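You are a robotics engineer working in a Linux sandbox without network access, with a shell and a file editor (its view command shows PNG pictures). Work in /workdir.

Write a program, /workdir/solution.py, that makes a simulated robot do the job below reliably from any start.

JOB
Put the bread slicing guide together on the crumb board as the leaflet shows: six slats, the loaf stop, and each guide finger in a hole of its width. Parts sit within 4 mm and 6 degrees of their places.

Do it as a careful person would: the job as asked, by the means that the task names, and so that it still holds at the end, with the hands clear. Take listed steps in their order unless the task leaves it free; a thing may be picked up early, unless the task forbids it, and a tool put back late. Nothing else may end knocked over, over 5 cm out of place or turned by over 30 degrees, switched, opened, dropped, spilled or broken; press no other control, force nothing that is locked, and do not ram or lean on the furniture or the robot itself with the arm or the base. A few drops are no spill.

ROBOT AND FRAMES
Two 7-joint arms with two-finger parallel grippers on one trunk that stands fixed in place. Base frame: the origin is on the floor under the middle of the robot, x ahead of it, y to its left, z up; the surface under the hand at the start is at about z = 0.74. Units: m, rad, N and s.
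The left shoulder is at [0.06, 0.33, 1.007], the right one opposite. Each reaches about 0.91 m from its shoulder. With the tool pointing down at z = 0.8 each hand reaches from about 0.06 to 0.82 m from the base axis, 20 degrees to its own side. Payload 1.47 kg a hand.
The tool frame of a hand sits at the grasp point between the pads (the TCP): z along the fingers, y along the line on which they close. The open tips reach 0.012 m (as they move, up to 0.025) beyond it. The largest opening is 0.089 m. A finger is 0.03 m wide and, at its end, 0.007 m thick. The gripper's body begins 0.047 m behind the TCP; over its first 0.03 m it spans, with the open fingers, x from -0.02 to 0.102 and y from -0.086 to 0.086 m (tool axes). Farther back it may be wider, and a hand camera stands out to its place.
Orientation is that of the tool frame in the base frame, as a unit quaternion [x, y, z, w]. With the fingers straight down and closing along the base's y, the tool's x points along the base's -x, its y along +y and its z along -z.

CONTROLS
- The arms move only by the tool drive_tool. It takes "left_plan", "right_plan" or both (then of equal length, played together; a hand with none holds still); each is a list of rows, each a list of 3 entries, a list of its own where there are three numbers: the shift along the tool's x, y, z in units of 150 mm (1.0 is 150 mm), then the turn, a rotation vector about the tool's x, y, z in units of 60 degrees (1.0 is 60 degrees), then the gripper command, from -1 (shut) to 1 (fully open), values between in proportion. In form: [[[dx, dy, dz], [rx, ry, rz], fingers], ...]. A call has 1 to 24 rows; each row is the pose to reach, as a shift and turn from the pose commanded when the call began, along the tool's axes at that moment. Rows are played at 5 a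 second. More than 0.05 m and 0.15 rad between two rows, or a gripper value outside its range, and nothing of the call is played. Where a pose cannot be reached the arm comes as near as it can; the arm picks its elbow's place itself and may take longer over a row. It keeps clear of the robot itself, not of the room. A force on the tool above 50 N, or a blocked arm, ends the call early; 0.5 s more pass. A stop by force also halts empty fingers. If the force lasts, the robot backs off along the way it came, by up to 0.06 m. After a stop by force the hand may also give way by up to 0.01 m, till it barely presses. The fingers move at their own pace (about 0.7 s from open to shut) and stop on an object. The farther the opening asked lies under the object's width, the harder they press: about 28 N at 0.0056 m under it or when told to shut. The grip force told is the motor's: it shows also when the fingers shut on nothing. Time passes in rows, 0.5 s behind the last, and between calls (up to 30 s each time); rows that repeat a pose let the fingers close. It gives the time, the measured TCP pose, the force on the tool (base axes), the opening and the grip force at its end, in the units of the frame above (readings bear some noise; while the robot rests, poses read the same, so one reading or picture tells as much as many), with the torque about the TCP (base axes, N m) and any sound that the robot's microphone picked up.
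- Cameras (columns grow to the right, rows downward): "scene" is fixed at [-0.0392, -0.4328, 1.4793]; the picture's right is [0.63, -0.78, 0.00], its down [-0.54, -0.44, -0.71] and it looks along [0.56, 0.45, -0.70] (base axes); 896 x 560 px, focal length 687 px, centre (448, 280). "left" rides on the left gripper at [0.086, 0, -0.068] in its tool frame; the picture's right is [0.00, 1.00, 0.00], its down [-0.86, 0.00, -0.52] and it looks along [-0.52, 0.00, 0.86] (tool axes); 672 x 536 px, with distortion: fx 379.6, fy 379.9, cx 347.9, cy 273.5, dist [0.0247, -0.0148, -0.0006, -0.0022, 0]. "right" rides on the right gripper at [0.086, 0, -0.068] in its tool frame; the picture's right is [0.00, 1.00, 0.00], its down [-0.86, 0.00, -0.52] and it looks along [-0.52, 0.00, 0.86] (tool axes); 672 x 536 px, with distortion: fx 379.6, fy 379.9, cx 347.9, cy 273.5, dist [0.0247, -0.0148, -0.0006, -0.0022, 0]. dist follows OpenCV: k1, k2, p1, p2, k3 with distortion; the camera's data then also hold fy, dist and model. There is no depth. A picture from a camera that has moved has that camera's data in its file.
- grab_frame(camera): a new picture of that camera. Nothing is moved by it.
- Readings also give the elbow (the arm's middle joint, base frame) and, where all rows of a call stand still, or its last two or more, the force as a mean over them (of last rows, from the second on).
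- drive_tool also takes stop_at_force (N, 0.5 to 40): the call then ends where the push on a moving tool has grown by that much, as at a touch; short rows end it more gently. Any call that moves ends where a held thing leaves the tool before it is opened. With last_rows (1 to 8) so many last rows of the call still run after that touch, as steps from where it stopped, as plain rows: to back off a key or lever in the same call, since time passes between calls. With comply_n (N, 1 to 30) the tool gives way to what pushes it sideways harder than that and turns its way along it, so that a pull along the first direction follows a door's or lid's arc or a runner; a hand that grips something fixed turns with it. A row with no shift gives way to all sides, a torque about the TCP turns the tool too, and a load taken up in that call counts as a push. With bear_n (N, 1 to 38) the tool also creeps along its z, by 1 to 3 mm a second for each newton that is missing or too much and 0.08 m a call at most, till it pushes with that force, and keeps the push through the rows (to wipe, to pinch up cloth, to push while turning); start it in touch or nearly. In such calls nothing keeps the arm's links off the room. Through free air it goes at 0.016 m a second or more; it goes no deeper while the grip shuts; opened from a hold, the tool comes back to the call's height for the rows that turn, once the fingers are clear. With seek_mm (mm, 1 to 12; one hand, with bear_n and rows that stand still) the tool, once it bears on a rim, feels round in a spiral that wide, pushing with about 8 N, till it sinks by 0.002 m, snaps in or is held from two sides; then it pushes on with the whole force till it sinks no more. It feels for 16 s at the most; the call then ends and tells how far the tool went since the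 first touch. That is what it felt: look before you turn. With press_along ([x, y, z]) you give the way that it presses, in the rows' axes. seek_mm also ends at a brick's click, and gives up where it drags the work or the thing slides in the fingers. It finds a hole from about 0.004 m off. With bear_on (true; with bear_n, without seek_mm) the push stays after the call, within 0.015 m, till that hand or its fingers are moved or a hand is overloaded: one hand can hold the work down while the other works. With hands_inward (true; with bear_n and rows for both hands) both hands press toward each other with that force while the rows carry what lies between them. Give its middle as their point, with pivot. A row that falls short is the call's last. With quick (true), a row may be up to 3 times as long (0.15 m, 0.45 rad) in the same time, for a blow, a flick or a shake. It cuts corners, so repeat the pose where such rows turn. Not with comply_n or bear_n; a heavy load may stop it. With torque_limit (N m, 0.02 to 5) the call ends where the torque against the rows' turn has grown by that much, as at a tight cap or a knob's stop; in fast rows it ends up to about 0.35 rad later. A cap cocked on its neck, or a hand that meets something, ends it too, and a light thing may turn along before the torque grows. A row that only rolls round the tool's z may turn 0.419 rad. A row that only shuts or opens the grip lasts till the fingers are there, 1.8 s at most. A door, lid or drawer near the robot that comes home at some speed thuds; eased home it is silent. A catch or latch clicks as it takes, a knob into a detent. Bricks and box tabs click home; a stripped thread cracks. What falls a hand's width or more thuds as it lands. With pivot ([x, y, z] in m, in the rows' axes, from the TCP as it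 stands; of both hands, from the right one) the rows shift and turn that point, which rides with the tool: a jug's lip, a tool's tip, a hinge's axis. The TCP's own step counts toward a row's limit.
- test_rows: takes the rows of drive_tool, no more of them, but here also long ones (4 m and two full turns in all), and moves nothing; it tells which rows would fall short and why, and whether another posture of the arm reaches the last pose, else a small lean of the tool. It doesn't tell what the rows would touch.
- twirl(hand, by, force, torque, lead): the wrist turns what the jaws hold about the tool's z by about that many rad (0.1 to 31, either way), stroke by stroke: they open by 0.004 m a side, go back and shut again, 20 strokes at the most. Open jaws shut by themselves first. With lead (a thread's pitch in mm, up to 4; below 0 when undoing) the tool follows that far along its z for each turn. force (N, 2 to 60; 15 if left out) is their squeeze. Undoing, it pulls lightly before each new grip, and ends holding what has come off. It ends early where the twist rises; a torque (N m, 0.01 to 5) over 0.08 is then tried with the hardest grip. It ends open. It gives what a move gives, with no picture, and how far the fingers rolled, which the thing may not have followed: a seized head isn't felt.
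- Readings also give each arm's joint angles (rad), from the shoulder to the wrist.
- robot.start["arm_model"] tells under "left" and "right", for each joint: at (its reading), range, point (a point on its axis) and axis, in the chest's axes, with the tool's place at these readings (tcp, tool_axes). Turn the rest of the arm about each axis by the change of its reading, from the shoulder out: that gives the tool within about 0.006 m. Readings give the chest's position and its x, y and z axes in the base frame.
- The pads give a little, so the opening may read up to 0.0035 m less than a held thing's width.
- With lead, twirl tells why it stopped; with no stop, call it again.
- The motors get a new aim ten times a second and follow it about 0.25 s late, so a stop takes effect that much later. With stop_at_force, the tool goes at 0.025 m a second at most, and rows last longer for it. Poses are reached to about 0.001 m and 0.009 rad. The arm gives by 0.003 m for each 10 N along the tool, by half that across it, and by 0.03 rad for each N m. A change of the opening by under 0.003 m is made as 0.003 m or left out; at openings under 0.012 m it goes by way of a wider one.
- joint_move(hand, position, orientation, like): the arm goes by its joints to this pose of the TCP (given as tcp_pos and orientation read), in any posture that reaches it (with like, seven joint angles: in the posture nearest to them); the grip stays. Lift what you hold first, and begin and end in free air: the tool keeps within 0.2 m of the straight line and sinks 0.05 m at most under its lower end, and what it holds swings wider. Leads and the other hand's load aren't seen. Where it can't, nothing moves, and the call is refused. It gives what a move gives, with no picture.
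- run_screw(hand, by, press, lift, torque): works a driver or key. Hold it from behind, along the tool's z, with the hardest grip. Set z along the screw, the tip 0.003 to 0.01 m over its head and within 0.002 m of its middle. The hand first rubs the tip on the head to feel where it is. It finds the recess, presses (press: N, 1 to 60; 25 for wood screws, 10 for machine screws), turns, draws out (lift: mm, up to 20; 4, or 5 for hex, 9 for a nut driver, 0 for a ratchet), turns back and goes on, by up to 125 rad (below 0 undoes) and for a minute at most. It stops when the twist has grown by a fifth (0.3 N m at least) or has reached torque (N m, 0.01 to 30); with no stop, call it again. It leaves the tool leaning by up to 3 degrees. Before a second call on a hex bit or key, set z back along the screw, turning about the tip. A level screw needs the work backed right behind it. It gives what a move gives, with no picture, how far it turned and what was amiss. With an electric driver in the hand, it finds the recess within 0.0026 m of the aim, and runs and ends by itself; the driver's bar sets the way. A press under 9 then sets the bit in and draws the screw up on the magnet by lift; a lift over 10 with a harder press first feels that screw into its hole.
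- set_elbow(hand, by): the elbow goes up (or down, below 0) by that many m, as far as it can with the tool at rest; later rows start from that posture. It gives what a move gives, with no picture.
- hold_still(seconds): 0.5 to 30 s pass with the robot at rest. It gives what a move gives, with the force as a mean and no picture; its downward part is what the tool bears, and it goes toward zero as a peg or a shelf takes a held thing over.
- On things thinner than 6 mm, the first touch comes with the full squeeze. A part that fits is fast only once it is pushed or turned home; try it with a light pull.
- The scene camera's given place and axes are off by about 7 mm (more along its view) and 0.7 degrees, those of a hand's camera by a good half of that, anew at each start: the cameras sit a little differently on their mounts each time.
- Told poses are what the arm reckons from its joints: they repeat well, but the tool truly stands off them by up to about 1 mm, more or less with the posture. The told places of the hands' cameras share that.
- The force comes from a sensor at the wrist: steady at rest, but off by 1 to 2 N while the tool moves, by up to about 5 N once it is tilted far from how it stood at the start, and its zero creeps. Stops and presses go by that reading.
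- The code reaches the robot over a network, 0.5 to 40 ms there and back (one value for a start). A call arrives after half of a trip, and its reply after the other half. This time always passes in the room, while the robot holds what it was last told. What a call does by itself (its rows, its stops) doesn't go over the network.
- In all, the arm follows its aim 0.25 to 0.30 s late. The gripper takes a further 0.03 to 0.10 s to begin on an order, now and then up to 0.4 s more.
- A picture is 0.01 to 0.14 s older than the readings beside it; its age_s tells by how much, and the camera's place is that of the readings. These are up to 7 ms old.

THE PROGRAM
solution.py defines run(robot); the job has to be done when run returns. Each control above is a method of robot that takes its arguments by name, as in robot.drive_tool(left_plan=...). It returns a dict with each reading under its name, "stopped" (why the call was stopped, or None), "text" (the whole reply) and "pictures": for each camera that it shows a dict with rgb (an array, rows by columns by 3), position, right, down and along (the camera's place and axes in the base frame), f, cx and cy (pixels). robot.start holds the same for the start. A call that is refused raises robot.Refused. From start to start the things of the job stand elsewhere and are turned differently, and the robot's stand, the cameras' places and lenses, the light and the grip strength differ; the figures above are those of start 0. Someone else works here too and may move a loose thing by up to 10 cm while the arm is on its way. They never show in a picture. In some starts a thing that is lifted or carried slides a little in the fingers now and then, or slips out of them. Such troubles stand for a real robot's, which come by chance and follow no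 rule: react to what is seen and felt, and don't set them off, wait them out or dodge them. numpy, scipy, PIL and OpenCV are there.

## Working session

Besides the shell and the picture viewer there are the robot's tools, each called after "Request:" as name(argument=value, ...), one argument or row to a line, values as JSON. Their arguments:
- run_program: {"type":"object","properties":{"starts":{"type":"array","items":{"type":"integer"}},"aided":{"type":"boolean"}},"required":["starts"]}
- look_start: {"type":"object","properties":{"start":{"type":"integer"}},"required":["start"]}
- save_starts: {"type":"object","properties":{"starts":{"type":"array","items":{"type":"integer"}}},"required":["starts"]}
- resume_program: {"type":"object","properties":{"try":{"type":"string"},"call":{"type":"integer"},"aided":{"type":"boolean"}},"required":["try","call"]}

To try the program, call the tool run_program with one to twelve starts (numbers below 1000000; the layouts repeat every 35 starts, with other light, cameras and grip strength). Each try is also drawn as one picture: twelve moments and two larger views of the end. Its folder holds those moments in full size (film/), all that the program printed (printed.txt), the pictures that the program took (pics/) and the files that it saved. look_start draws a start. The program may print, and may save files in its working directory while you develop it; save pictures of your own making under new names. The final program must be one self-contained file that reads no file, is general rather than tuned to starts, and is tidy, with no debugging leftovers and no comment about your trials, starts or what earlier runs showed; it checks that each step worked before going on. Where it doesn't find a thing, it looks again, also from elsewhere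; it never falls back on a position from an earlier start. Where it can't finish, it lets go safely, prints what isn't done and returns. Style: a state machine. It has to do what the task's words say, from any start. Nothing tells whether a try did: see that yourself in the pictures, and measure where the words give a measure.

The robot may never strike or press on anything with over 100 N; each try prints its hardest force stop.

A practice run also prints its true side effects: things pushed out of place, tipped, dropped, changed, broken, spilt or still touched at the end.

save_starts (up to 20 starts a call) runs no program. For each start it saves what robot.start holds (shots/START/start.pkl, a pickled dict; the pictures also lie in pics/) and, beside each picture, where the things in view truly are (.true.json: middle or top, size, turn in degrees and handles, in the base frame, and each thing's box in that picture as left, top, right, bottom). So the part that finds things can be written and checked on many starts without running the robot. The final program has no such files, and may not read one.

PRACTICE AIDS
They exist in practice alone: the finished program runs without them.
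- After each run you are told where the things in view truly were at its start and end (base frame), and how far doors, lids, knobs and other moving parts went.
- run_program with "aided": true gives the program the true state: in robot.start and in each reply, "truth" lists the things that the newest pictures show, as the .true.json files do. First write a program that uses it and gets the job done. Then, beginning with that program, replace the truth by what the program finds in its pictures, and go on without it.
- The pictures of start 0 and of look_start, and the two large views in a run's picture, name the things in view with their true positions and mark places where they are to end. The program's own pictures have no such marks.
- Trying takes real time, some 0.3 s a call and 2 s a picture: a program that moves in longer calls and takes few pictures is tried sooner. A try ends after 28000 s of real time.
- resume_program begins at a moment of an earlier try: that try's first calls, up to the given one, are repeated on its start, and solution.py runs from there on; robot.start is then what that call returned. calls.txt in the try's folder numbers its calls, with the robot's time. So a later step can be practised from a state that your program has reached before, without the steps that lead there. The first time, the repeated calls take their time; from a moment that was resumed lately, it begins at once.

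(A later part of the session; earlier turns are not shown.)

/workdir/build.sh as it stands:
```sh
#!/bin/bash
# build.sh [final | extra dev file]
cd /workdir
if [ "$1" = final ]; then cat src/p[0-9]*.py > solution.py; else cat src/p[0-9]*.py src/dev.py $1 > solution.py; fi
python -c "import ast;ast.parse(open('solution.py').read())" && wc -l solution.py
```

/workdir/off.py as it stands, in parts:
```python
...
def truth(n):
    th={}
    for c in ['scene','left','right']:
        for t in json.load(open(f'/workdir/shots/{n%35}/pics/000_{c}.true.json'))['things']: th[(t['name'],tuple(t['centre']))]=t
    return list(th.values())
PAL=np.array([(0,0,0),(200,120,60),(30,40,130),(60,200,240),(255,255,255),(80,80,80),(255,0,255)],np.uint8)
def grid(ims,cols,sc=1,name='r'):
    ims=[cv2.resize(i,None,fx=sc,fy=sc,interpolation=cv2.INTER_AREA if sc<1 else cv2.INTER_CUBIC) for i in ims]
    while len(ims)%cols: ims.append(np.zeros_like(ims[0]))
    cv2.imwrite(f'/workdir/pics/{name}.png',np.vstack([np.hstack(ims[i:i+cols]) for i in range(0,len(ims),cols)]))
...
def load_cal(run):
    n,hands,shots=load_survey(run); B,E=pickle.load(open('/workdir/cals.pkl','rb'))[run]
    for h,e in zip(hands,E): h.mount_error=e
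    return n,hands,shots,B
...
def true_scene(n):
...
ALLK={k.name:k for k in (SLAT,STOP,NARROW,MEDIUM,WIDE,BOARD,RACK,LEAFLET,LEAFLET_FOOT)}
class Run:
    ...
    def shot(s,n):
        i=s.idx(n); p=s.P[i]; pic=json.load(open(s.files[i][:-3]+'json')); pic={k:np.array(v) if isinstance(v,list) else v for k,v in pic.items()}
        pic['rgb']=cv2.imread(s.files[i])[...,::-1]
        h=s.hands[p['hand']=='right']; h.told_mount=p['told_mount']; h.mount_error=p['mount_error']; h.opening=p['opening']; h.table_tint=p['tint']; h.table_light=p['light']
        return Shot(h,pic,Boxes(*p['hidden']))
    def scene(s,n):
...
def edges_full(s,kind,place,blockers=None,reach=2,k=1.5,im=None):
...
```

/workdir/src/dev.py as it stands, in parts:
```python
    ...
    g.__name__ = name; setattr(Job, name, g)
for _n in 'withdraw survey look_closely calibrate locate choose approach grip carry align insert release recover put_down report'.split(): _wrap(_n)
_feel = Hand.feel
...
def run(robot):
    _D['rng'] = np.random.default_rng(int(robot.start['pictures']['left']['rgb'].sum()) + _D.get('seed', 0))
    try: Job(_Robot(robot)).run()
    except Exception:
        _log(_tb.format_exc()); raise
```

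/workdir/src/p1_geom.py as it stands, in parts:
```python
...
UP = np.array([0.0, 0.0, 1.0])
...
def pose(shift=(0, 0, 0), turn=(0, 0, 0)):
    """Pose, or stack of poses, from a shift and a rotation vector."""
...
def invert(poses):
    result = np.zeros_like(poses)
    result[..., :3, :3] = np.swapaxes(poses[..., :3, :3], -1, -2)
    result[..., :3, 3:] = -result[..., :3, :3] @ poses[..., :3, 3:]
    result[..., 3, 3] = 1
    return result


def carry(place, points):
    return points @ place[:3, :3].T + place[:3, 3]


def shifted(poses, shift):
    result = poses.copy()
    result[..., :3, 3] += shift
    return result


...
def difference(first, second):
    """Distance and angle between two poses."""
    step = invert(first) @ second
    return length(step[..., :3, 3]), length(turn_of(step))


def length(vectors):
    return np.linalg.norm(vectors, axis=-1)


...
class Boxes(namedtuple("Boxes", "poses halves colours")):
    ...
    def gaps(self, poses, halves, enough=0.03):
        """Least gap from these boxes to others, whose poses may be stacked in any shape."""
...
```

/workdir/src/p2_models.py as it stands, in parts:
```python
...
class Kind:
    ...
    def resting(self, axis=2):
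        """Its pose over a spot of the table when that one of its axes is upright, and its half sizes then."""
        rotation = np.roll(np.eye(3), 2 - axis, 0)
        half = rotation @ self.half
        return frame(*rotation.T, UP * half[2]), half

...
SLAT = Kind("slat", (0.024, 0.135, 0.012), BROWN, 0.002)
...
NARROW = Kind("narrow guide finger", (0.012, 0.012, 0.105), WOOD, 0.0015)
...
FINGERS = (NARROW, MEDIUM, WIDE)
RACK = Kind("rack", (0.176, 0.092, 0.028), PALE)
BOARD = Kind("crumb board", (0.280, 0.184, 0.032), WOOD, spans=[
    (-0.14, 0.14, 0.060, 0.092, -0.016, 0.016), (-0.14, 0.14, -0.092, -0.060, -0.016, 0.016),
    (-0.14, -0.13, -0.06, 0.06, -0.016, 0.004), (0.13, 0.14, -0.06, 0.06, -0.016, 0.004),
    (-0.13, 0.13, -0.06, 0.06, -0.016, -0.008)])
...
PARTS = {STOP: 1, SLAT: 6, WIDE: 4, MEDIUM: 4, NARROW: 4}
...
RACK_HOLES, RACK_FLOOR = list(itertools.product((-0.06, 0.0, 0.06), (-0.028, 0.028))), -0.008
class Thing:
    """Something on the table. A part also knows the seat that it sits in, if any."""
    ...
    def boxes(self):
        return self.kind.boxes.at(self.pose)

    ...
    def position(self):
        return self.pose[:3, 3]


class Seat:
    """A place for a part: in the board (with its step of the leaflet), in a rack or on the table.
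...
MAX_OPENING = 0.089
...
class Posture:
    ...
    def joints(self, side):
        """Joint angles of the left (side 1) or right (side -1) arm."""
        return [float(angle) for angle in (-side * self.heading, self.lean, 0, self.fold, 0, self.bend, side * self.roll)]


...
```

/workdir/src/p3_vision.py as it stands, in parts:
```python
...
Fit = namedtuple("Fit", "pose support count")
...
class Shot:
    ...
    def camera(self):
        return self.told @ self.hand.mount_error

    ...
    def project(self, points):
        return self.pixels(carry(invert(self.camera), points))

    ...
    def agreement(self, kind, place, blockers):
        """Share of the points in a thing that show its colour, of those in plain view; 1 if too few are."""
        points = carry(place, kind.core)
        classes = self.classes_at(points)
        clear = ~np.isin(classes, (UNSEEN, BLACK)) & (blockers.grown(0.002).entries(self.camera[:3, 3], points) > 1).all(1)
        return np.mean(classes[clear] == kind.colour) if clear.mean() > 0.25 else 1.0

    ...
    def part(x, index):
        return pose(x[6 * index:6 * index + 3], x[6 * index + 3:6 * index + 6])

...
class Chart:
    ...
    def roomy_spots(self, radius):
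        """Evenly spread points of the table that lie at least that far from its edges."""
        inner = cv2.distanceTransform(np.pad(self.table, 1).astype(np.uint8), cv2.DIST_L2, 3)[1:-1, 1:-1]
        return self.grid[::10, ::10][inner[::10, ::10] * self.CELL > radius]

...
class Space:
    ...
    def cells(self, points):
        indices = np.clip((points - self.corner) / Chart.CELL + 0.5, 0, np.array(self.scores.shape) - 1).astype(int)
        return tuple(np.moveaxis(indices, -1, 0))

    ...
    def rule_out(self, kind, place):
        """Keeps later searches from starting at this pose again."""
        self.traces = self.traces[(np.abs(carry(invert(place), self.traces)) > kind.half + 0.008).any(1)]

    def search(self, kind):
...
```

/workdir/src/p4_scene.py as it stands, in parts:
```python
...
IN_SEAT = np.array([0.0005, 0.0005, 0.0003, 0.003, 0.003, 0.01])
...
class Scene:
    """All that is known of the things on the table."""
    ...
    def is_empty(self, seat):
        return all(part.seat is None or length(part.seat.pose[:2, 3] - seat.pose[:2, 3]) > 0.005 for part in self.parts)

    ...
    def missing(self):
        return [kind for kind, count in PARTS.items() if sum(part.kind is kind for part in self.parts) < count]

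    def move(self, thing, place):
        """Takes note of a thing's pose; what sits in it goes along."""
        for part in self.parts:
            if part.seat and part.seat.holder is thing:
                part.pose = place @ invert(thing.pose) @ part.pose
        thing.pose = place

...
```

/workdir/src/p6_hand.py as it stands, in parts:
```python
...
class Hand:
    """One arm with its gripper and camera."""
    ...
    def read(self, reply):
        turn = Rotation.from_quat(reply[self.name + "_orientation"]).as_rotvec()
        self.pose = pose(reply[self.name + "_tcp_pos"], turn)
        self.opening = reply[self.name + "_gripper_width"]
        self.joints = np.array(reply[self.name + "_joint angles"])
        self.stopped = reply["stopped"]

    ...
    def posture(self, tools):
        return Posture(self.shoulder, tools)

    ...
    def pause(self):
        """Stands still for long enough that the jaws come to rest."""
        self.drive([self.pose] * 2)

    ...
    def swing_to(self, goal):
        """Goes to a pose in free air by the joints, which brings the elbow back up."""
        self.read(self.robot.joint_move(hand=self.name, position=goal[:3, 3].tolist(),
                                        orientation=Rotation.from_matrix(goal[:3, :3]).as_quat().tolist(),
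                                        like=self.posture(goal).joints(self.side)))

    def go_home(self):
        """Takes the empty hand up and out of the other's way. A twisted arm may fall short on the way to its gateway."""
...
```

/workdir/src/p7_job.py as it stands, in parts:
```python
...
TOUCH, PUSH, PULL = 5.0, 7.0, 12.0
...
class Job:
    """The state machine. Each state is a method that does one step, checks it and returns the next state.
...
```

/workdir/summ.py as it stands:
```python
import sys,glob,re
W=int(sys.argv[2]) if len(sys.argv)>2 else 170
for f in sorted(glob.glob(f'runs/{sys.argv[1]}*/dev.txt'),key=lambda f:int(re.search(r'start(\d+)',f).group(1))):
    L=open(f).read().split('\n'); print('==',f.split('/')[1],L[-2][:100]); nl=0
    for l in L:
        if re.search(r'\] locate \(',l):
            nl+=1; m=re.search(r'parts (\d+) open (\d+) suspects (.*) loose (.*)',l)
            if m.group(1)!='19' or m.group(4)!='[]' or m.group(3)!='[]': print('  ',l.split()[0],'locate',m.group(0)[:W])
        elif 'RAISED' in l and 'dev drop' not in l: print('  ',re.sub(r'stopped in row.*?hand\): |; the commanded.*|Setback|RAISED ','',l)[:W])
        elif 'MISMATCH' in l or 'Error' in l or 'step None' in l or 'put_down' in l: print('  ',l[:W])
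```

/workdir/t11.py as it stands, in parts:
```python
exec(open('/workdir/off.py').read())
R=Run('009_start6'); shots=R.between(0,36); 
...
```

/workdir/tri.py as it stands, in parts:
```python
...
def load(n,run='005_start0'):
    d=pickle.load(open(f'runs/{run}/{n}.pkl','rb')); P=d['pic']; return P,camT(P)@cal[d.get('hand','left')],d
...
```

Request:
run_program(
  starts=[3,7,11,13,27,9],
  aided=true,
)

```text
start 3: the program crashed; ended at 88 s after 50 calls; force stops 0; side effects: guide slat2 is still touched; picture: runs/010_start3/film.png
truly, at the start (base frame, m): crumb board middle [0.588, -0.014, 0.756], turned -90.0 degrees; board slat middle [0.401, -0.021, 0.746], turned 160.0 degrees; board slat middle [0.402, -0.201, 0.746], turned 171.0 degrees; board slat middle [0.478, 0.288, 0.746], turned -90.0 degrees; board slat middle [0.488, -0.25, 0.746], turned -12.0 degrees; board slat middle [0.525, 0.422, 0.746], turned 14.0 degrees; board slat middle [0.547, -0.253, 0.746], turned 0.0 degrees; loaf stop middle [0.719, 0.055, 0.78], turned 2.0 degrees; narrow guide finger middle [0.712, -0.304, 0.798], turned -83.0 degrees; narrow guide finger middle [0.65, -0.251, 0.798], turned -83.0 degrees; medium guide finger middle [0.705, -0.245, 0.798], turned -83.0 degrees; medium guide finger middle [0.72, -0.364, 0.798], turned -83.0 degrees; wide guide finger middle [0.664, -0.371, 0.798], turned -83.0 degrees; wide guide finger middle [0.657, -0.311, 0.798], turned -83.0 degrees; narrow guide finger middle [0.675, 0.255, 0.798], turned -86.0 degrees; narrow guide finger middle [0.731, 0.258, 0.798], turned -86.0 degrees
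truly, at the end (base frame, m): crumb board middle [0.588, -0.014, 0.756], turned -90.0 degrees; board slat middle [0.401, -0.021, 0.746], turned 160.0 degrees; board slat middle [0.402, -0.201, 0.746], turned 171.0 degrees; board slat middle [0.478, 0.288, 0.754], turned -90.0 degrees; board slat middle [0.488, -0.25, 0.746], turned -12.0 degrees; board slat middle [0.525, 0.422, 0.746], turned 14.0 degrees; board slat middle [0.547, -0.253, 0.746], turned 0.0 degrees; loaf stop middle [0.719, 0.055, 0.78], turned 2.0 degrees; narrow guide finger middle [0.712, -0.304, 0.798], turned -83.0 degrees; narrow guide finger middle [0.65, -0.251, 0.798], turned -83.0 degrees; medium guide finger middle [0.705, -0.245, 0.798], turned -83.0 degrees; medium guide finger middle [0.72, -0.364, 0.798], turned -83.0 degrees; wide guide finger middle [0.664, -0.371, 0.798], turned -83.0 degrees; wide guide finger middle [0.657, -0.311, 0.798], turned -83.0 degrees; narrow guide finger middle [0.675, 0.255, 0.798], turned -86.0 degrees; narrow guide finger middle [0.731, 0.258, 0.798], turned -86.0 degrees
Traceback (most recent call last):
  File "solution.py", line 1819, in run
    try: Job(_Robot(robot)).run()
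         ~~~~~~~~~~~~~~~~~~~~~~^^
  File "solution.py", line 1465, in run
    state = state()
  File "solution.py", line 1780, in g
    try: r = f(self)
             ~^^^^^^
  File "solution.py", line 1594, in carry
    for view in self.load_views():
                ~~~~~~~~~~~~~~~^^
  File "solution.py", line 1611, in load_views
    views = drawn_in(hand, shifted(high, np.outer((0, 0.05, -0.05, 0.1, -0.1), unit(high[:3, 1] * [1, 1, 0]))))
                           ~~~~~~~^^^^^^^^^^^^^^^^^^^^^^^^^^^^^^^^^^^^^^^^^^^^^^^^^^^^^^^^^^^^^^^^^^^^^^^^^^^^
  File "solution.py", line 57, in shifted
    result[..., :3, 3] += shift
ValueError: non-broadcastable output operand with shape (3,) doesn't match the broadcast shape (5,3)

start 7: the program crashed; ended at 90 s after 51 calls; force stops 0; side effects: guide slat3 is still touched; picture: runs/010_start7/film.png
truly, at the start (base frame, m): crumb board middle [0.53, 0.093, 0.756], turned 149.0 degrees; board slat middle [0.507, 0.51, 0.746], turned 112.0 degrees; board slat middle [0.427, -0.191, 0.746], turned 147.0 degrees; board slat middle [0.466, 0.354, 0.746], turned -25.0 degrees; board slat middle [0.531, -0.184, 0.746], turned -160.0 degrees; board slat middle [0.565, 0.365, 0.746], turned -22.0 degrees; board slat middle [0.794, -0.215, 0.746], turned 146.0 degrees; loaf stop middle [0.734, 0.002, 0.78], turned 9.0 degrees; narrow guide finger middle [0.672, -0.209, 0.798], turned -88.0 degrees; narrow guide finger middle [0.614, -0.151, 0.798], turned -88.0 degrees; medium guide finger middle [0.67, -0.149, 0.798], turned -88.0 degrees; medium guide finger middle [0.675, -0.269, 0.798], turned -88.0 degrees; wide guide finger middle [0.619, -0.271, 0.798], turned -88.0 degrees; wide guide finger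 middle [0.616, -0.211, 0.798], turned -88.0 degrees; narrow guide finger middle [0.713, 0.303, 0.798], turned -83.0 degrees; narrow guide finger middle [0.768, 0.309, 0.798], turned -83.0 degrees
truly, at the end (base frame, m): crumb board middle [0.53, 0.093, 0.756], turned 149.0 degrees; board slat middle [0.507, 0.51, 0.746], turned 112.0 degrees; board slat middle [0.427, -0.191, 0.746], turned 147.0 degrees; board slat middle [0.466, 0.354, 0.746], turned -25.0 degrees; board slat middle [0.53, -0.184, 0.754], turned -161.0 degrees; board slat middle [0.565, 0.365, 0.746], turned -22.0 degrees; board slat middle [0.794, -0.215, 0.746], turned 146.0 degrees; loaf stop middle [0.734, 0.002, 0.78], turned 9.0 degrees; narrow guide finger middle [0.672, -0.209, 0.798], turned -88.0 degrees; narrow guide finger middle [0.614, -0.151, 0.798], turned -88.0 degrees; medium guide finger middle [0.67, -0.149, 0.798], turned -88.0 degrees; medium guide finger middle [0.675, -0.269, 0.798], turned -88.0 degrees; wide guide finger middle [0.619, -0.271, 0.798], turned -88.0 degrees; wide guide finger middle [0.616, -0.211, 0.798], turned -88.0 degrees; narrow guide finger middle [0.713, 0.303, 0.798], turned -83.0 degrees; narrow guide finger middle [0.768, 0.309, 0.798], turned -83.0 degrees
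Traceback (most recent call last):
  File "solution.py", line 1819, in run
    try: Job(_Robot(robot)).run()
         ~~~~~~~~~~~~~~~~~~~~~~^^
  File "solution.py", line 1465, in run
    state = state()
  File "solution.py", line 1780, in g
    try: r = f(self)
             ~^^^^^^
  File "solution.py", line 1594, in carry
    for view in self.load_views():
                ~~~~~~~~~~~~~~~^^
  File "solution.py", line 1611, in load_views
    views = drawn_in(hand, shifted(high, np.outer((0, 0.05, -0.05, 0.1, -0.1), unit(high[:3, 1] * [1, 1, 0]))))
                           ~~~~~~~^^^^^^^^^^^^^^^^^^^^^^^^^^^^^^^^^^^^^^^^^^^^^^^^^^^^^^^^^^^^^^^^^^^^^^^^^^^^
  File "solution.py", line 57, in shifted
    result[..., :3, 3] += shift
ValueError: non-broadcastable output operand with shape (3,) doesn't match the broadcast shape (5,3)

start 11: the program crashed; ended at 175 s after 100 calls; force stops 0; side effects: guide slat2 is still touched; picture: runs/010_start11/film.png
truly, at the start (base frame, m): crumb board middle [0.645, -0.054, 0.756], turned -91.0 degrees; board slat middle [0.486, 0.266, 0.746], turned -23.0 degrees; board slat middle [0.441, -0.25, 0.746], turned 179.0 degrees; board slat middle [0.477, 0.036, 0.746], turned 179.0 degrees; board slat middle [0.536, -0.303, 0.746], turned 170.0 degrees; board slat middle [0.789, 0.177, 0.746], turned -14.0 degrees; board slat middle [0.64, -0.372, 0.746], turned 178.0 degrees; loaf stop middle [0.787, -0.034, 0.78], turned 16.0 degrees; narrow guide finger middle [0.782, -0.359, 0.798], turned -103.0 degrees; narrow guide finger middle [0.741, -0.288, 0.798], turned -103.0 degrees; medium guide finger middle [0.796, -0.301, 0.798], turned -103.0 degrees; medium guide finger middle [0.768, -0.418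, 0.798], turned -103.0 degrees; wide guide finger middle [0.714, -0.405, 0.798], turned -103.0 degrees; wide guide finger middle [0.727, -0.346, 0.798], turned -103.0 degrees; narrow guide finger middle [0.648, 0.157, 0.798], turned -64.0 degrees; narrow guide finger middle [0.698, 0.182, 0.798], turned -64.0 degrees
truly, at the end (base frame, m): crumb board middle [0.645, -0.054, 0.756], turned -91.0 degrees; board slat middle [0.51, 0.342, 0.746], turned -23.0 degrees; board slat middle [0.441, -0.25, 0.746], turned 179.0 degrees; board slat middle [0.477, 0.036, 0.754], turned 179.0 degrees; board slat middle [0.536, -0.303, 0.746], turned 170.0 degrees; board slat middle [0.789, 0.177, 0.746], turned -14.0 degrees; board slat middle [0.64, -0.372, 0.746], turned 178.0 degrees; loaf stop middle [0.787, -0.034, 0.78], turned 16.0 degrees; narrow guide finger middle [0.782, -0.359, 0.798], turned -103.0 degrees; narrow guide finger middle [0.741, -0.288, 0.798], turned -103.0 degrees; medium guide finger middle [0.796, -0.301, 0.798], turned -103.0 degrees; medium guide finger middle [0.768, -0.418, 0.798], turned -103.0 degrees; wide guide finger middle [0.714, -0.405, 0.798], turned -103.0 degrees; wide guide finger middle [0.727, -0.346, 0.798], turned -103.0 degrees; narrow guide finger middle [0.648, 0.157, 0.798], turned -64.0 degrees; narrow guide finger middle [0.698, 0.182, 0.798], turned -64.0 degrees
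approach: the slat is not where it was
Traceback (most recent call last):
  File "solution.py", line 1819, in run
    try: Job(_Robot(robot)).run()
         ~~~~~~~~~~~~~~~~~~~~~~^^
  File "solution.py", line 1465, in run
    state = state()
  File "solution.py", line 1780, in g
    try: r = f(self)
             ~^^^^^^
  File "solution.py", line 1594, in carry
    for view in self.load_views():
                ~~~~~~~~~~~~~~~^^
  File "solution.py", line 1611, in load_views
    views = drawn_in(hand, shifted(high, np.outer((0, 0.05, -0.05, 0.1, -0.1), unit(high[:3, 1] * [1, 1, 0]))))
                           ~~~~~~~^^^^^^^^^^^^^^^^^^^^^^^^^^^^^^^^^^^^^^^^^^^^^^^^^^^^^^^^^^^^^^^^^^^^^^^^^^^^
  File "solution.py", line 57, in shifted
    result[..., :3, 3] += shift
ValueError: non-broadcastable output operand with shape (3,) doesn't match the broadcast shape (5,3)

start 13: the program crashed; ended at 289 s after 157 calls; force stops 0; side effects: guide slat0 is still touched; picture: runs/010_start13/film.png
truly, at the start (base frame, m): crumb board middle [0.592, 0.059, 0.756], turned -100.0 degrees; board slat middle [0.418, 0.181, 0.746], turned -178.0 degrees; board slat middle [0.495, -0.169, 0.746], turned -112.0 degrees; board slat middle [0.5, 0.321, 0.746], turned -11.0 degrees; board slat middle [0.488, -0.273, 0.746], turned 101.0 degrees; board slat middle [0.577, 0.319, 0.746], turned -176.0 degrees; board slat middle [0.626, -0.364, 0.746], turned -99.0 degrees; loaf stop middle [0.739, 0.053, 0.78], turned 3.0 degrees; narrow guide finger middle [0.697, -0.218, 0.798], turned -91.0 degrees; narrow guide finger middle [0.643, -0.157, 0.798], turned -91.0 degrees; medium guide finger middle [0.699, -0.158, 0.798], turned -91.0 degrees; medium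 guide finger middle [0.696, -0.278, 0.798], turned -91.0 degrees; wide guide finger middle [0.64, -0.277, 0.798], turned -91.0 degrees; wide guide finger middle [0.641, -0.217, 0.798], turned -91.0 degrees; narrow guide finger middle [0.658, 0.26, 0.798], turned -84.0 degrees; narrow guide finger middle [0.714, 0.265, 0.798], turned -84.0 degrees
truly, at the end (base frame, m): crumb board middle [0.592, 0.059, 0.756], turned -100.0 degrees; board slat middle [0.418, 0.181, 0.754], turned -178.0 degrees; board slat middle [0.495, -0.169, 0.746], turned -112.0 degrees; board slat middle [0.5, 0.321, 0.746], turned -11.0 degrees; board slat middle [0.488, -0.273, 0.746], turned 101.0 degrees; board slat middle [0.577, 0.319, 0.746], turned -176.0 degrees; board slat middle [0.642, -0.414, 0.746], turned -100.0 degrees; loaf stop middle [0.739, 0.053, 0.78], turned 3.0 degrees; narrow guide finger middle [0.697, -0.218, 0.798], turned -91.0 degrees; narrow guide finger middle [0.643, -0.157, 0.798], turned -91.0 degrees; medium guide finger middle [0.699, -0.158, 0.798], turned -91.0 degrees; medium guide finger middle [0.696, -0.278, 0.798], turned -91.0 degrees; wide guide finger middle [0.64, -0.277, 0.798], turned -91.0 degrees; wide guide finger middle [0.641, -0.217, 0.798], turned -91.0 degrees; narrow guide finger middle [0.658, 0.26, 0.798], turned -84.0 degrees; narrow guide finger middle [0.714, 0.265, 0.798], turned -84.0 degrees
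not found yet: narrow guide finger
approach: the slat is not where it was
Traceback (most recent call last):
  File "solution.py", line 1819, in run
    try: Job(_Robot(robot)).run()
         ~~~~~~~~~~~~~~~~~~~~~~^^
  File "solution.py", line 1465, in run
    state = state()
  File "solution.py", line 1780, in g
    try: r = f(self)
             ~^^^^^^
  File "solution.py", line 1594, in carry
    for view in self.load_views():
                ~~~~~~~~~~~~~~~^^
  File "solution.py", line 1611, in load_views
    views = drawn_in(hand, shifted(high, np.outer((0, 0.05, -0.05, 0.1, -0.1), unit(high[:3, 1] * [1, 1, 0]))))
                           ~~~~~~~^^^^^^^^^^^^^^^^^^^^^^^^^^^^^^^^^^^^^^^^^^^^^^^^^^^^^^^^^^^^^^^^^^^^^^^^^^^^
  File "solution.py", line 57, in shifted
    result[..., :3, 3] += shift
ValueError: non-broadcastable output operand with shape (3,) doesn't match the broadcast shape (5,3)

start 27: the program crashed; ended at 93 s after 54 calls; force stops 0; side effects: guide slat1 is still touched; picture: runs/010_start27/film.png
truly, at the start (base frame, m): crumb board middle [0.595, 0.053, 0.756], turned -122.0 degrees; board slat middle [0.472, 0.42, 0.746], turned 171.0 degrees; board slat middle [0.499, -0.343, 0.746], turned -172.0 degrees; board slat middle [0.544, 0.353, 0.746], turned 2.0 degrees; board slat middle [0.555, -0.198, 0.746], turned 3.0 degrees; board slat middle [0.596, 0.318, 0.746], turned -1.0 degrees; board slat middle [0.636, -0.268, 0.746], turned 10.0 degrees; loaf stop middle [0.778, -0.024, 0.78], turned -2.0 degrees; narrow guide finger middle [0.786, -0.223, 0.798], turned -89.0 degrees; narrow guide finger middle [0.729, -0.164, 0.798], turned -89.0 degrees; medium guide finger middle [0.785, -0.163, 0.798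], turned -89.0 degrees; medium guide finger middle [0.788, -0.283, 0.798], turned -89.0 degrees; wide guide finger middle [0.732, -0.284, 0.798], turned -89.0 degrees; wide guide finger middle [0.73, -0.224, 0.798], turned -89.0 degrees; narrow guide finger middle [0.655, 0.276, 0.798], turned -94.0 degrees; narrow guide finger middle [0.711, 0.272, 0.798], turned -94.0 degrees
truly, at the end (base frame, m): crumb board middle [0.595, 0.053, 0.756], turned -122.0 degrees; board slat middle [0.472, 0.42, 0.746], turned 171.0 degrees; board slat middle [0.5, -0.343, 0.754], turned -172.0 degrees; board slat middle [0.544, 0.353, 0.746], turned 2.0 degrees; board slat middle [0.555, -0.198, 0.746], turned 3.0 degrees; board slat middle [0.596, 0.318, 0.746], turned -1.0 degrees; board slat middle [0.636, -0.268, 0.746], turned 10.0 degrees; loaf stop middle [0.778, -0.024, 0.78], turned -2.0 degrees; narrow guide finger middle [0.786, -0.223, 0.798], turned -89.0 degrees; narrow guide finger middle [0.729, -0.164, 0.798], turned -89.0 degrees; medium guide finger middle [0.785, -0.163, 0.798], turned -89.0 degrees; medium guide finger middle [0.788, -0.283, 0.798], turned -89.0 degrees; wide guide finger middle [0.732, -0.284, 0.798], turned -89.0 degrees; wide guide finger middle [0.73, -0.224, 0.798], turned -89.0 degrees; narrow guide finger middle [0.655, 0.276, 0.798], turned -94.0 degrees; narrow guide finger middle [0.711, 0.272, 0.798], turned -94.0 degrees
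Traceback (most recent call last):
  File "solution.py", line 1819, in run
    try: Job(_Robot(robot)).run()
         ~~~~~~~~~~~~~~~~~~~~~~^^
  File "solution.py", line 1465, in run
    state = state()
  File "solution.py", line 1780, in g
    try: r = f(self)
             ~^^^^^^
  File "solution.py", line 1594, in carry
    for view in self.load_views():
                ~~~~~~~~~~~~~~~^^
  File "solution.py", line 1611, in load_views
    views = drawn_in(hand, shifted(high, np.outer((0, 0.05, -0.05, 0.1, -0.1), unit(high[:3, 1] * [1, 1, 0]))))
                           ~~~~~~~^^^^^^^^^^^^^^^^^^^^^^^^^^^^^^^^^^^^^^^^^^^^^^^^^^^^^^^^^^^^^^^^^^^^^^^^^^^^
  File "solution.py", line 57, in shifted
    result[..., :3, 3] += shift
ValueError: non-broadcastable output operand with shape (3,) doesn't match the broadcast shape (5,3)

start 9: the program crashed; ended at 89 s after 53 calls; force stops 0; side effects: guide slat4 is still touched; picture: runs/010_start9/film.png
truly, at the start (base frame, m): crumb board middle [0.56, 0.066, 0.756], turned -88.0 degrees; board slat middle [0.433, 0.334, 0.746], turned -55.0 degrees; board slat middle [0.384, -0.092, 0.746], turned -46.0 degrees; board slat middle [0.393, 0.08, 0.746], turned -15.0 degrees; board slat middle [0.494, -0.248, 0.746], turned -25.0 degrees; board slat middle [0.591, 0.513, 0.746], turned -139.0 degrees; board slat middle [0.789, -0.272, 0.746], turned -20.0 degrees; loaf stop middle [0.685, 0.053, 0.78], turned 3.0 degrees; narrow guide finger middle [0.653, -0.272, 0.798], turned -94.0 degrees; narrow guide finger middle [0.602, -0.208, 0.798], turned -94.0 degrees; medium guide finger middle [0.658, -0.213, 0.798], turned -94.0 degrees; medium guide finger middle [0.648, -0.332, 0.798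], turned -94.0 degrees; wide guide finger middle [0.592, -0.328, 0.798], turned -94.0 degrees; wide guide finger middle [0.597, -0.268, 0.798], turned -94.0 degrees; narrow guide finger middle [0.551, 0.264, 0.798], turned -89.0 degrees; narrow guide finger middle [0.607, 0.265, 0.798], turned -89.0 degrees
truly, at the end (base frame, m): crumb board middle [0.56, 0.066, 0.756], turned -88.0 degrees; board slat middle [0.433, 0.334, 0.746], turned -55.0 degrees; board slat middle [0.384, -0.092, 0.746], turned -46.0 degrees; board slat middle [0.494, -0.248, 0.746], turned -25.0 degrees; board slat middle [0.591, 0.513, 0.753], turned -139.0 degrees; board slat middle [0.789, -0.272, 0.746], turned -20.0 degrees; loaf stop middle [0.685, 0.053, 0.78], turned 3.0 degrees; narrow guide finger middle [0.653, -0.272, 0.798], turned -94.0 degrees; narrow guide finger middle [0.602, -0.208, 0.798], turned -94.0 degrees; medium guide finger middle [0.658, -0.213, 0.798], turned -94.0 degrees; medium guide finger middle [0.648, -0.332, 0.798], turned -94.0 degrees; wide guide finger middle [0.592, -0.328, 0.798], turned -94.0 degrees; wide guide finger middle [0.597, -0.268, 0.798], turned -94.0 degrees; narrow guide finger middle [0.607, 0.265, 0.798], turned -89.0 degrees; oiling block middle [0.578, 0.325, 0.754], turned -89.0 degrees; oiling block middle [0.625, -0.27, 0.754], turned -94.0 degrees
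Traceback (most recent call last):
  File "solution.py", line 1819, in run
    try: Job(_Robot(robot)).run()
         ~~~~~~~~~~~~~~~~~~~~~~^^
  File "solution.py", line 1465, in run
    state = state()
  File "solution.py", line 1780, in g
    try: r = f(self)
             ~^^^^^^
  File "solution.py", line 1594, in carry
    for view in self.load_views():
                ~~~~~~~~~~~~~~~^^
  File "solution.py", line 1611, in load_views
    views = drawn_in(hand, shifted(high, np.outer((0, 0.05, -0.05, 0.1, -0.1), unit(high[:3, 1] * [1, 1, 0]))))
                           ~~~~~~~^^^^^^^^^^^^^^^^^^^^^^^^^^^^^^^^^^^^^^^^^^^^^^^^^^^^^^^^^^^^^^^^^^^^^^^^^^^^
  File "solution.py", line 57, in shifted
    result[..., :3, 3] += shift
ValueError: non-broadcastable output operand with shape (3,) doesn't match the broadcast shape (5,3)
```

```bash
cd /workdir && python - <<'EOF'
p='/workdir/src/p1_geom.py'; s=open(p).read()
s=s.replace('''    result = poses.copy()
    result[..., :3, 3] += shift
    return result
''','''    return pose(shift) @ poses
''')
open(p,'w').write(s)
EOF
cat > mock.py <<'EOF'
# kinematic smoke test of the state machine with stubbed perception and random faults: python mock.py START FAULT
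import sys; exec(open('/workdir/off.py').read())
n=int(sys.argv[1]); F=float(sys.argv[2]); rng=np.random.default_rng(n)
TS,_=true_scene(n)
class R(FakeRobot):
    def __init__(s): super().__init__(n); s.st=dict(s.start); s.calls=0
    def put(s,h,T):
        s.st[h+'_tcp_pos']=T[:3,3]; s.st[h+'_orientation']=Rotation.from_matrix(T[:3,:3]).as_quat(); H=job.hands[h=='right']
        s.st[h+'_joint angles']=H.posture(T).joints(H.side); s.st['stopped']=None; s.calls+=1; return s.st
    def joint_move(s,hand,position,orientation,like): return s.put(hand,pose(position,Rotation.from_quat(orientation).as_rotvec()))
    def drive_tool(s,stop_at_force=None,**k):
        (h,rows),=k.items(); h=h[:-5]; H=job.hands[h=='right']; assert len(rows)<=24
        P=pose([np.array(r[0])*.15 for r in rows],[np.array(r[1])*np.radians(60) for r in rows]); Q=np.concatenate([np.eye(4)[None],P]); d,a=difference(Q[:-1],Q[1:]); assert d.max()<.05 and a.max()<.15
        g=rows[-1][2]; w=(g+1)/2*MAX_OPENING
        if g==-1: w=job.move.width if H.opening>.005 and rng.random()>F/8 else 0
        s.st[h+'_gripper_width']=w; T=H.pose@P[-1]
        if stop_at_force==PUSH: T=shifted(T,UP*(.004 if rng.random()>F else .015))
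        r=s.put(h,T)
        if rng.random()<F/20: r['stopped']='fault'
        return r
class S:
    def __init__(s,h): s.tool=h.pose
    def classify(s): pass
Hand.look=lambda s,past_load=True:S(s)
measure=lambda kind,guess,*a,**k:Fit(guess,1 if rng.random()>F else 0,30)
Scene.shows=lambda *a:rng.random()>F/2
Chart=lambda shots:TS.chart
Scene.board_guesses=staticmethod(lambda c:[TS.board.pose])
calibration=lambda hands,g,s:(Fit(g,1,1),[np.eye(4)]*2)
def review(s,shots):
    if not s.racks: s.fixtures,s.racks,s.holes,s.parts,s.chart=TS.fixtures,TS.racks,TS.holes,TS.parts,TS.chart
    for k in s.missing():
        ax=rng.choice([0,1] if k in FINGERS else [0,2]); p=Thing(k,np.eye(4)); spots=s.chart.roomy_spots(.1)
        while True:
            p.pose=pose(spots[rng.integers(len(spots))],UP*rng.random()*3)@k.resting(ax)[0]
            if s.boxes().gaps(p.pose,k.half)>.01 and p.position[0]<.72: break
        s.parts.append(p); print('   dropped',k.name,ax,p.position)
Scene.review=review
_c=Job.choose
def choose(s):
    t=time.time(); r=_c(s); m=s.move
    if r.__name__=='approach' and (not m.seat.step or time.time()-t>5): print('   move',m.hand.name,m.part.kind.name,m.seat.step,m.seat.hold[1],'%.0fs'%(time.time()-t),flush=True)
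    return r
Job.choose=choose
job=Job(R()); job.run(); print('calls',job.robot.calls)
EOF
(timeout 500 python mock.py 11 0 > o0.txt 2>&1 &  timeout 500 python mock.py 3 0.12 > o1.txt 2>&1; wait); cat o0.txt; cut -c1-150 o1.txt | tail -60; python summ.py 010
```

```text
   move right medium guide finger None 2 0s
The slicing guide is put together.
calls 379
carry: the slat has left the hand
   dropped slat 2 [0.56  0.2   0.746]
align: the crumb board is not where it was
carry: the crumb board is not where it was
release: the slat has not stayed where it was put
carry: the left hand did not get there: fault
align: the narrow guide finger has left the hand
   dropped narrow guide finger 1 [0.6   0.44  0.746]
grip: the narrow guide finger did not come along: None
   dropped narrow guide finger 0 [0.6   0.48  0.746]
carry: the wide guide finger has left the hand
   dropped wide guide finger 0 [ 0.48  -0.28   0.753]
carry: the right hand did not get there: fault
The slicing guide is put together.
calls 542
== 010_start3 
   [50 88s] carry ValueError("non-broadcastable output operand with shape (3,) doesn't match the broadcast shape (5,3)")
   ValueError: non-broadcastable output operand with shape (3,) doesn't match the broadcast shape (5,3)
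== 010_start7 
   [51 90s] carry ValueError("non-broadcastable output operand with shape (3,) doesn't match the broadcast shape (5,3)")
   ValueError: non-broadcastable output operand with shape (3,) doesn't match the broadcast shape (5,3)
== 010_start9 
   [53 89s] carry ValueError("non-broadcastable output operand with shape (3,) doesn't match the broadcast shape (5,3)")
   ValueError: non-broadcastable output operand with shape (3,) doesn't match the broadcast shape (5,3)
== 010_start11 
   [44 82s] approach ('the slat is not where it was')
   [100 175s] carry ValueError("non-broadcastable output operand with shape (3,) doesn't match the broadcast shape (5,3)")
   ValueError: non-broadcastable output operand with shape (3,) doesn't match the broadcast shape (5,3)
== 010_start13 
   [38 57s]   T MISMATCH 82.2 narrow guide finger [0.643, -0.157, 0.798] yaw -91.0 tilt 0
   [38 locate parts 18 open 19 suspects [[0.642, -0.155, 0.807], [0.643, -0.155, 0.809], [0.642, -0.155, 0.801]] loose []
   [101 201s] approach ('the slat is not where it was')
   [157 289s] carry ValueError("non-broadcastable output operand with shape (3,) doesn't match the broadcast shape (5,3)")
   ValueError: non-broadcastable output operand with shape (3,) doesn't match the broadcast shape (5,3)
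== 010_start27 
   [54 93s] carry ValueError("non-broadcastable output operand with shape (3,) doesn't match the broadcast shape (5,3)")
   ValueError: non-broadcastable output operand with shape (3,) doesn't match the broadcast shape (5,3)
```

```bash
cd /workdir && cat >> off.py <<'EOF'
def survey_at(R,n):
    """shots of the survey that ended with the locate at call n, with the final calibration"""
    i=max(k for k,p in enumerate(R.P) if p['n']<=n); j=i
    while j>0 and R.P[j-1]['state'] in('survey','look_closely') and not (R.P[j]['state']=='survey' and R.P[j-1]['state']=='look_closely'): j-=1
    shots=[R.shot(p['n']) for p in R.P[j:i+1]]
    for h in R.hands:
        c=[p for p in R.P[i+1:] if p['hand']==h.name and abs(p['mount_error']-np.eye(4)).max()>0]
        if c: h.mount_error=c[0]['mount_error']
    for s in shots: s.classify()
    return shots
def scene_from(snap):
    sc=Scene()
    for name,T,step in snap:
        k=ALLK[name]
        if k is BOARD: sc.board.pose=T
        elif k is RACK: sc.racks.append(Thing(k,T)); sc.holes+=[Seat(sc.racks[-1],NARROW,pose((x,y,RACK_FLOOR))) for x,y in RACK_HOLES]
        elif k in PARTS:
            seat=None
            if step is not None:
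                seat=min((q for q in (sc.seats if step else sc.holes)),key=lambda q:length(q.pose[:3,3]-T[:3,3]))
                if not step: seat=Seat(seat.holder,k,seat.floor)
            sc.parts.append(Thing(k,T,seat))
        else: sc.fixtures.append(Thing(k,T))
    return sc
def located(R,n): return scene_from(pickle.load(open(R.dir+'/scene%d.pkl'%n,'rb')))
def crop(s,kind,place,blockers=None,reach=3,k=3,W=300,H=300):
    im=edges_full(s,kind,place,blockers,reach,k); u,v=((np.clip(s.project(place[:3,3]),0,[671,535])+.5)*k).astype(int)
    return np.pad(im,((H//2,H//2),(W//2,W//2),(0,0)))[v:v+H,u:u+W]
def in_view(s,p): u=s.project(p); return (u>0).all() and (u<[672,536]).all()
EOF
cat > t12.py <<'EOF'
exec(open('/workdir/off.py').read())
R=Run('010_start13'); shots=survey_at(R,38); sc=located(R,38)
hole=[h for h in sc.holes if sc.is_empty(h)][0]; B=sc.boxes()
print([round(s.agreement(NARROW,hole.pose,B),2) for s in shots])
for k in FINGERS: f=measure(k,hole.pose,shots,B,IN_SEAT,(3,2)); print(k.name,f.support,f.count)
V=[s for s in shots if in_view(s,hole.pose[:3,3])]
ims=[crop(s,NARROW,hole.pose,B,k=2,W=240,H=240) for s in V]
for s in V: s.image=PAL[s.classes][...,::-1].astype(np.float32)
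grid(ims+[crop(s,NARROW,hole.pose,B,k=2,W=240,H=240) for s in V],len(V))
EOF
python t12.py
```

```text
[1.0, 1.0, np.float64(1.0), 1.0, np.float64(1.0), np.float64(1.0), np.float64(1.0), np.float64(1.0), 1.0, 1.0, np.float64(1.0), 1.0, 1.0, 1.0]
narrow guide finger 0.5857142857142856 73.79999999999998
medium guide finger 0.35922865013774097 47.41818181818181
wide guide finger 0.2482051282051282 32.266666666666666
```

View /workdir/pics/r.png

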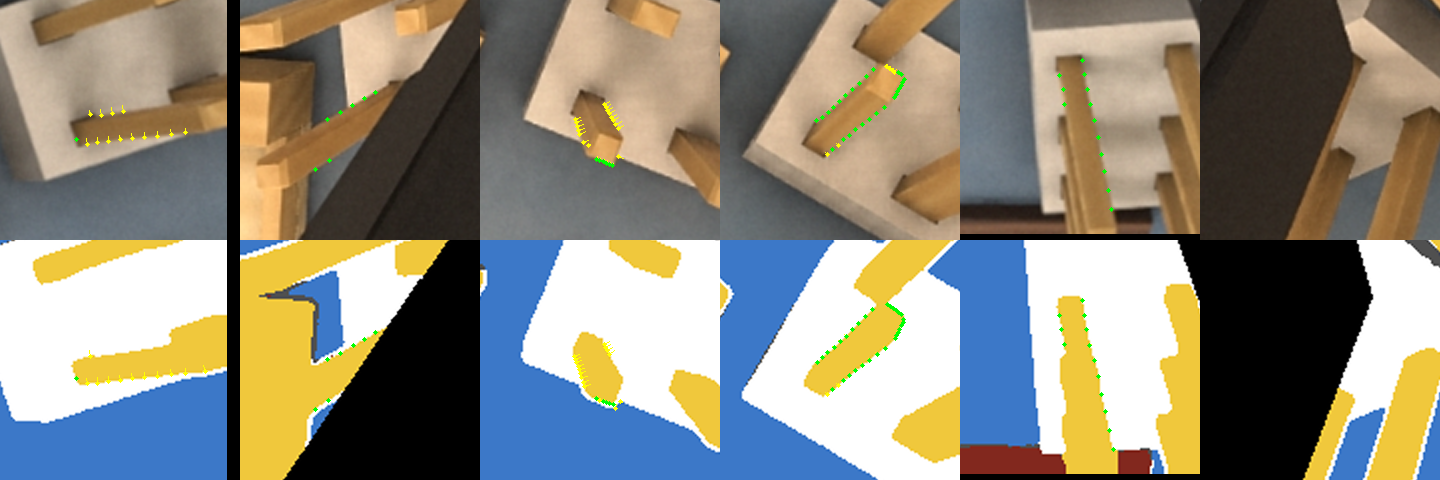

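```bash
cd /workdir && cat > t13.py <<'EOF'
exec(open('/workdir/off.py').read())
for run in sys.argv[1:]:
    R=Run(run); n=max(p['n'] for p in R.P if p['n']<45 and (p['state'] in('look_closely','calibrate'))); shots=survey_at(R,n)
    sc=R.scene([p['n'] for p in R.P if p['n']>n][0]); print(run,[round(abs(h.mount_error-np.eye(4)).max(),3) for h in R.hands])
    for s in shots:
        o=[]
        for t in [sc.board]+sc.racks:
            f=measure(t.kind,t.pose,[s],sc.boxes(t),np.array([.01,.01,1e-5,1e-5,1e-5,1e-5]))
            o.append('%5.1f %5.1f'%tuple((f.pose-t.pose)[:2,3]*1e3) if f.count>15 and f.support>.6 else '     -     ')
        print('  ',s.hand.name[0],s.camera[:3,3].round(2),*o,sep=' | ')
EOF
python t13.py 010_start13 009_start13; sed -n 1,12p runs/010_start13/calls.txt | cut -c1-250; cat runs/010_start13/pics/$(ls runs/010_start13/pics | grep json | sed -n 5p) | tr -d ' \n' | cut -c1-700
```

```text
010_start13 [np.float64(0.005), np.float64(0.007)]
   | l | [0.5  0.45 1.16] |   0.1   0.5 |  -0.2   0.1 |      -     
   | l | [0.76 0.42 1.16] |   0.5   0.7 |   0.1   0.2 |      -     
   | l | [0.7  0.1  1.17] |  -1.8  -1.9 |  -0.4  -3.2 |  -3.3  -2.2
   | l | [0.48 0.1  1.17] |   0.7   0.1 |   0.5  -0.2 |   0.8   0.7
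   | r | [ 0.5  -0.45  1.16] |      -      |      -      |      -     
   | r | [ 0.77 -0.42  1.16] |   0.9  -1.7 |      -      |   0.5   0.0
   | r | [ 0.7  -0.1   1.16] |  -1.2   3.3 |      -      |  -0.3   3.5
   | r | [ 0.48 -0.1   1.16] |  -0.5  -1.3 |      -      |  -0.4  -0.3
   | l | [ 0.48 -0.05  1.01] |   0.3  -0.1 |   0.1  -0.5 |   0.6   0.3
   | l | [0.64 0.04 1.02] |   0.4   0.6 |  -2.4   0.2 |   0.1   1.1
   | l | [0.62 0.21 1.01] |  -0.1  -0.0 |      -      |  -2.1  -0.2
   | r | [ 0.64 -0.09  1.  ] |  -0.4   0.0 |  -0.5  -0.3 |      -     
   | r | [0.63 0.09 1.01] |   1.0  -0.7 |      -      |   1.0  -1.0
   | r | [0.47 0.15 1.01] |   0.0   0.2 |   0.1  -0.0 |   0.3   0.5
009_start13 [np.float64(0.005), np.float64(0.008)]
   | r | [0.46 0.15 1.  ] |  -0.1  -0.0 |   0.0   0.1 |  -0.1  -0.0
1 3.7 s joint_move
2 7.2 s joint_move
3 7.9 s joint_move
4 7.9 s grab_frame
5 10.5 s joint_move
6 10.5 s grab_frame
7 11.8 s joint_move
8 11.8 s grab_frame
9 14.1 s joint_move
10 14.2 s grab_frame
11 15.8 s joint_move
12 16.5 s joint_move
{"position":[0.7605,0.421,1.1604],"right":[0.1316,-0.9913,0.0034],"down":[-0.9913,-0.1316,0.0032],"along":[-0.0027,-0.0037,-1.0],"f":379.6,"cx":347.9,"cy":273.5,"fy":379.9,"dist":[0.0247,-0.0148,-0.0006,-0.0022,0],"model":"radial","age_s":0.12}
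```

```bash
cd /workdir && python - <<'EOF'
p='/workdir/src/p6_hand.py'; s=open(p).read()
s=s.replace('''                                        like=self.posture(goal).joints(self.side)))
''','''                                        like=self.posture(goal).joints(self.side)))
        self.pause()
''').replace('"""Stands still for long enough that the jaws come to rest."""','"""Stands still for long enough that arm and jaws come to rest."""')
open(p,'w').write(s)
p='/workdir/src/p3_vision.py'; s=open(p).read()
s=s.replace('''        """Keeps later searches from starting at this pose again."""
        self.traces = self.traces[(np.abs(carry(invert(place), self.traces)) > kind.half + 0.008).any(1)]
''','''        """Keeps later searches away from this pose."""
        near = (np.abs(carry(invert(place), self.traces)) < kind.half + 0.008).all(1)
        self.scores[self.cells(self.traces[near])] = 0
        self.traces = self.traces[~near]
''')
open(p,'w').write(s)
EOF
cat > t14.py <<'EOF'
exec(open('/workdir/off.py').read())
n,hands,shots,B=load_cal('007_start6')
for s in shots: s.classify()
sc=Scene(); sc.board.pose=B
tp=Scene.try_part
def tp2(self,kind,guess,shots):
    r=tp(self,kind,guess,shots); print(kind.name,guess[:3,3],guess[2,:3],r[0],r[1].position); return r
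Scene.try_part=tp2
sc.review(shots); print([t['centre'] for t in truth(6) if 'slat' in t['name']])
EOF
python t14.py; ./build.sh
```

```text
loaf stop [ 0.7698 -0.0451  0.779 ] [-0.0253  0.0133 -0.9996] 0.9438112275321577 [ 0.7722 -0.0412  0.7799]
slat [ 0.7721 -0.0451  0.7549] [-0.9756  0.0599 -0.211 ] 0.649390243902439 [ 0.7718 -0.0413  0.7525]
slat [ 0.5486 -0.3098  0.7446] [-0.0813 -0.0147 -0.9966] 0.951912568306011 [ 0.5477 -0.3107  0.7462]
slat [0.5631 0.317  0.7437] [ 0.0834 -0.0047  0.9965] 0.9783549783549784 [0.5616 0.3179 0.7457]
slat [ 0.5491 -0.4643  0.7457] [-0.0313  0.0325  0.999 ] 0.9580952380952377 [ 0.5473 -0.4643  0.746 ]
slat [0.4664 0.2304 0.7454] [-0.0769 -0.0403  0.9962] 0.9393939393939392 [0.4652 0.2323 0.7458]
slat [0.8902 0.2746 0.7442] [ 0.1028 -0.0103  0.9946] 0.9593495934959351 [0.8883 0.2763 0.7458]
slat [ 0.8397 -0.3721  0.786 ] [ 0.0024  0.7467 -0.6652] 0.41065601065601076 [ 0.8408 -0.3806  0.7781]
slat [ 0.8438 -0.3596  0.7454] [-0.0312 -0.0261 -0.9992] 0.4257537204102089 [ 0.8441 -0.3555  0.7459]
slat [ 0.8375 -0.3532  0.7718] [ 0.002  -0.4266  0.9044] 0.572934472934473 [ 0.8362 -0.3483  0.7704]
[[0.465, 0.232, 0.746], [0.548, -0.31, 0.746], [0.562, 0.318, 0.746], [0.548, -0.464, 0.746], [0.889, 0.277, 0.746], [0.85, -0.383, 0.746]]
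1822 solution.py
```

```bash
cd /workdir && cat >> t14.py <<'EOF'
t=[t for t in truth(6) if 'slat' in t['name']][-1]; P=pose(t['centre'],UP*np.radians(t['yaw'])); print(t['yaw'])
f=measure(SLAT,P,shots,sc.boxes()); print(f.support,f.count)
V=[s for s in shots if in_view(s,P[:3,3])]
ims=[crop(s,SLAT,P,sc.boxes(),k=1.5,W=280,H=280) for s in V]
for s in V: s.image=PAL[s.classes][...,::-1].astype(np.float32)
grid(ims+[crop(s,SLAT,P,sc.boxes(),k=1.5,W=280,H=280) for s in V],len(V))
EOF
python t14.py | tail -2
```

```text
11.0
0.95264116575592 116.22222222222223
```

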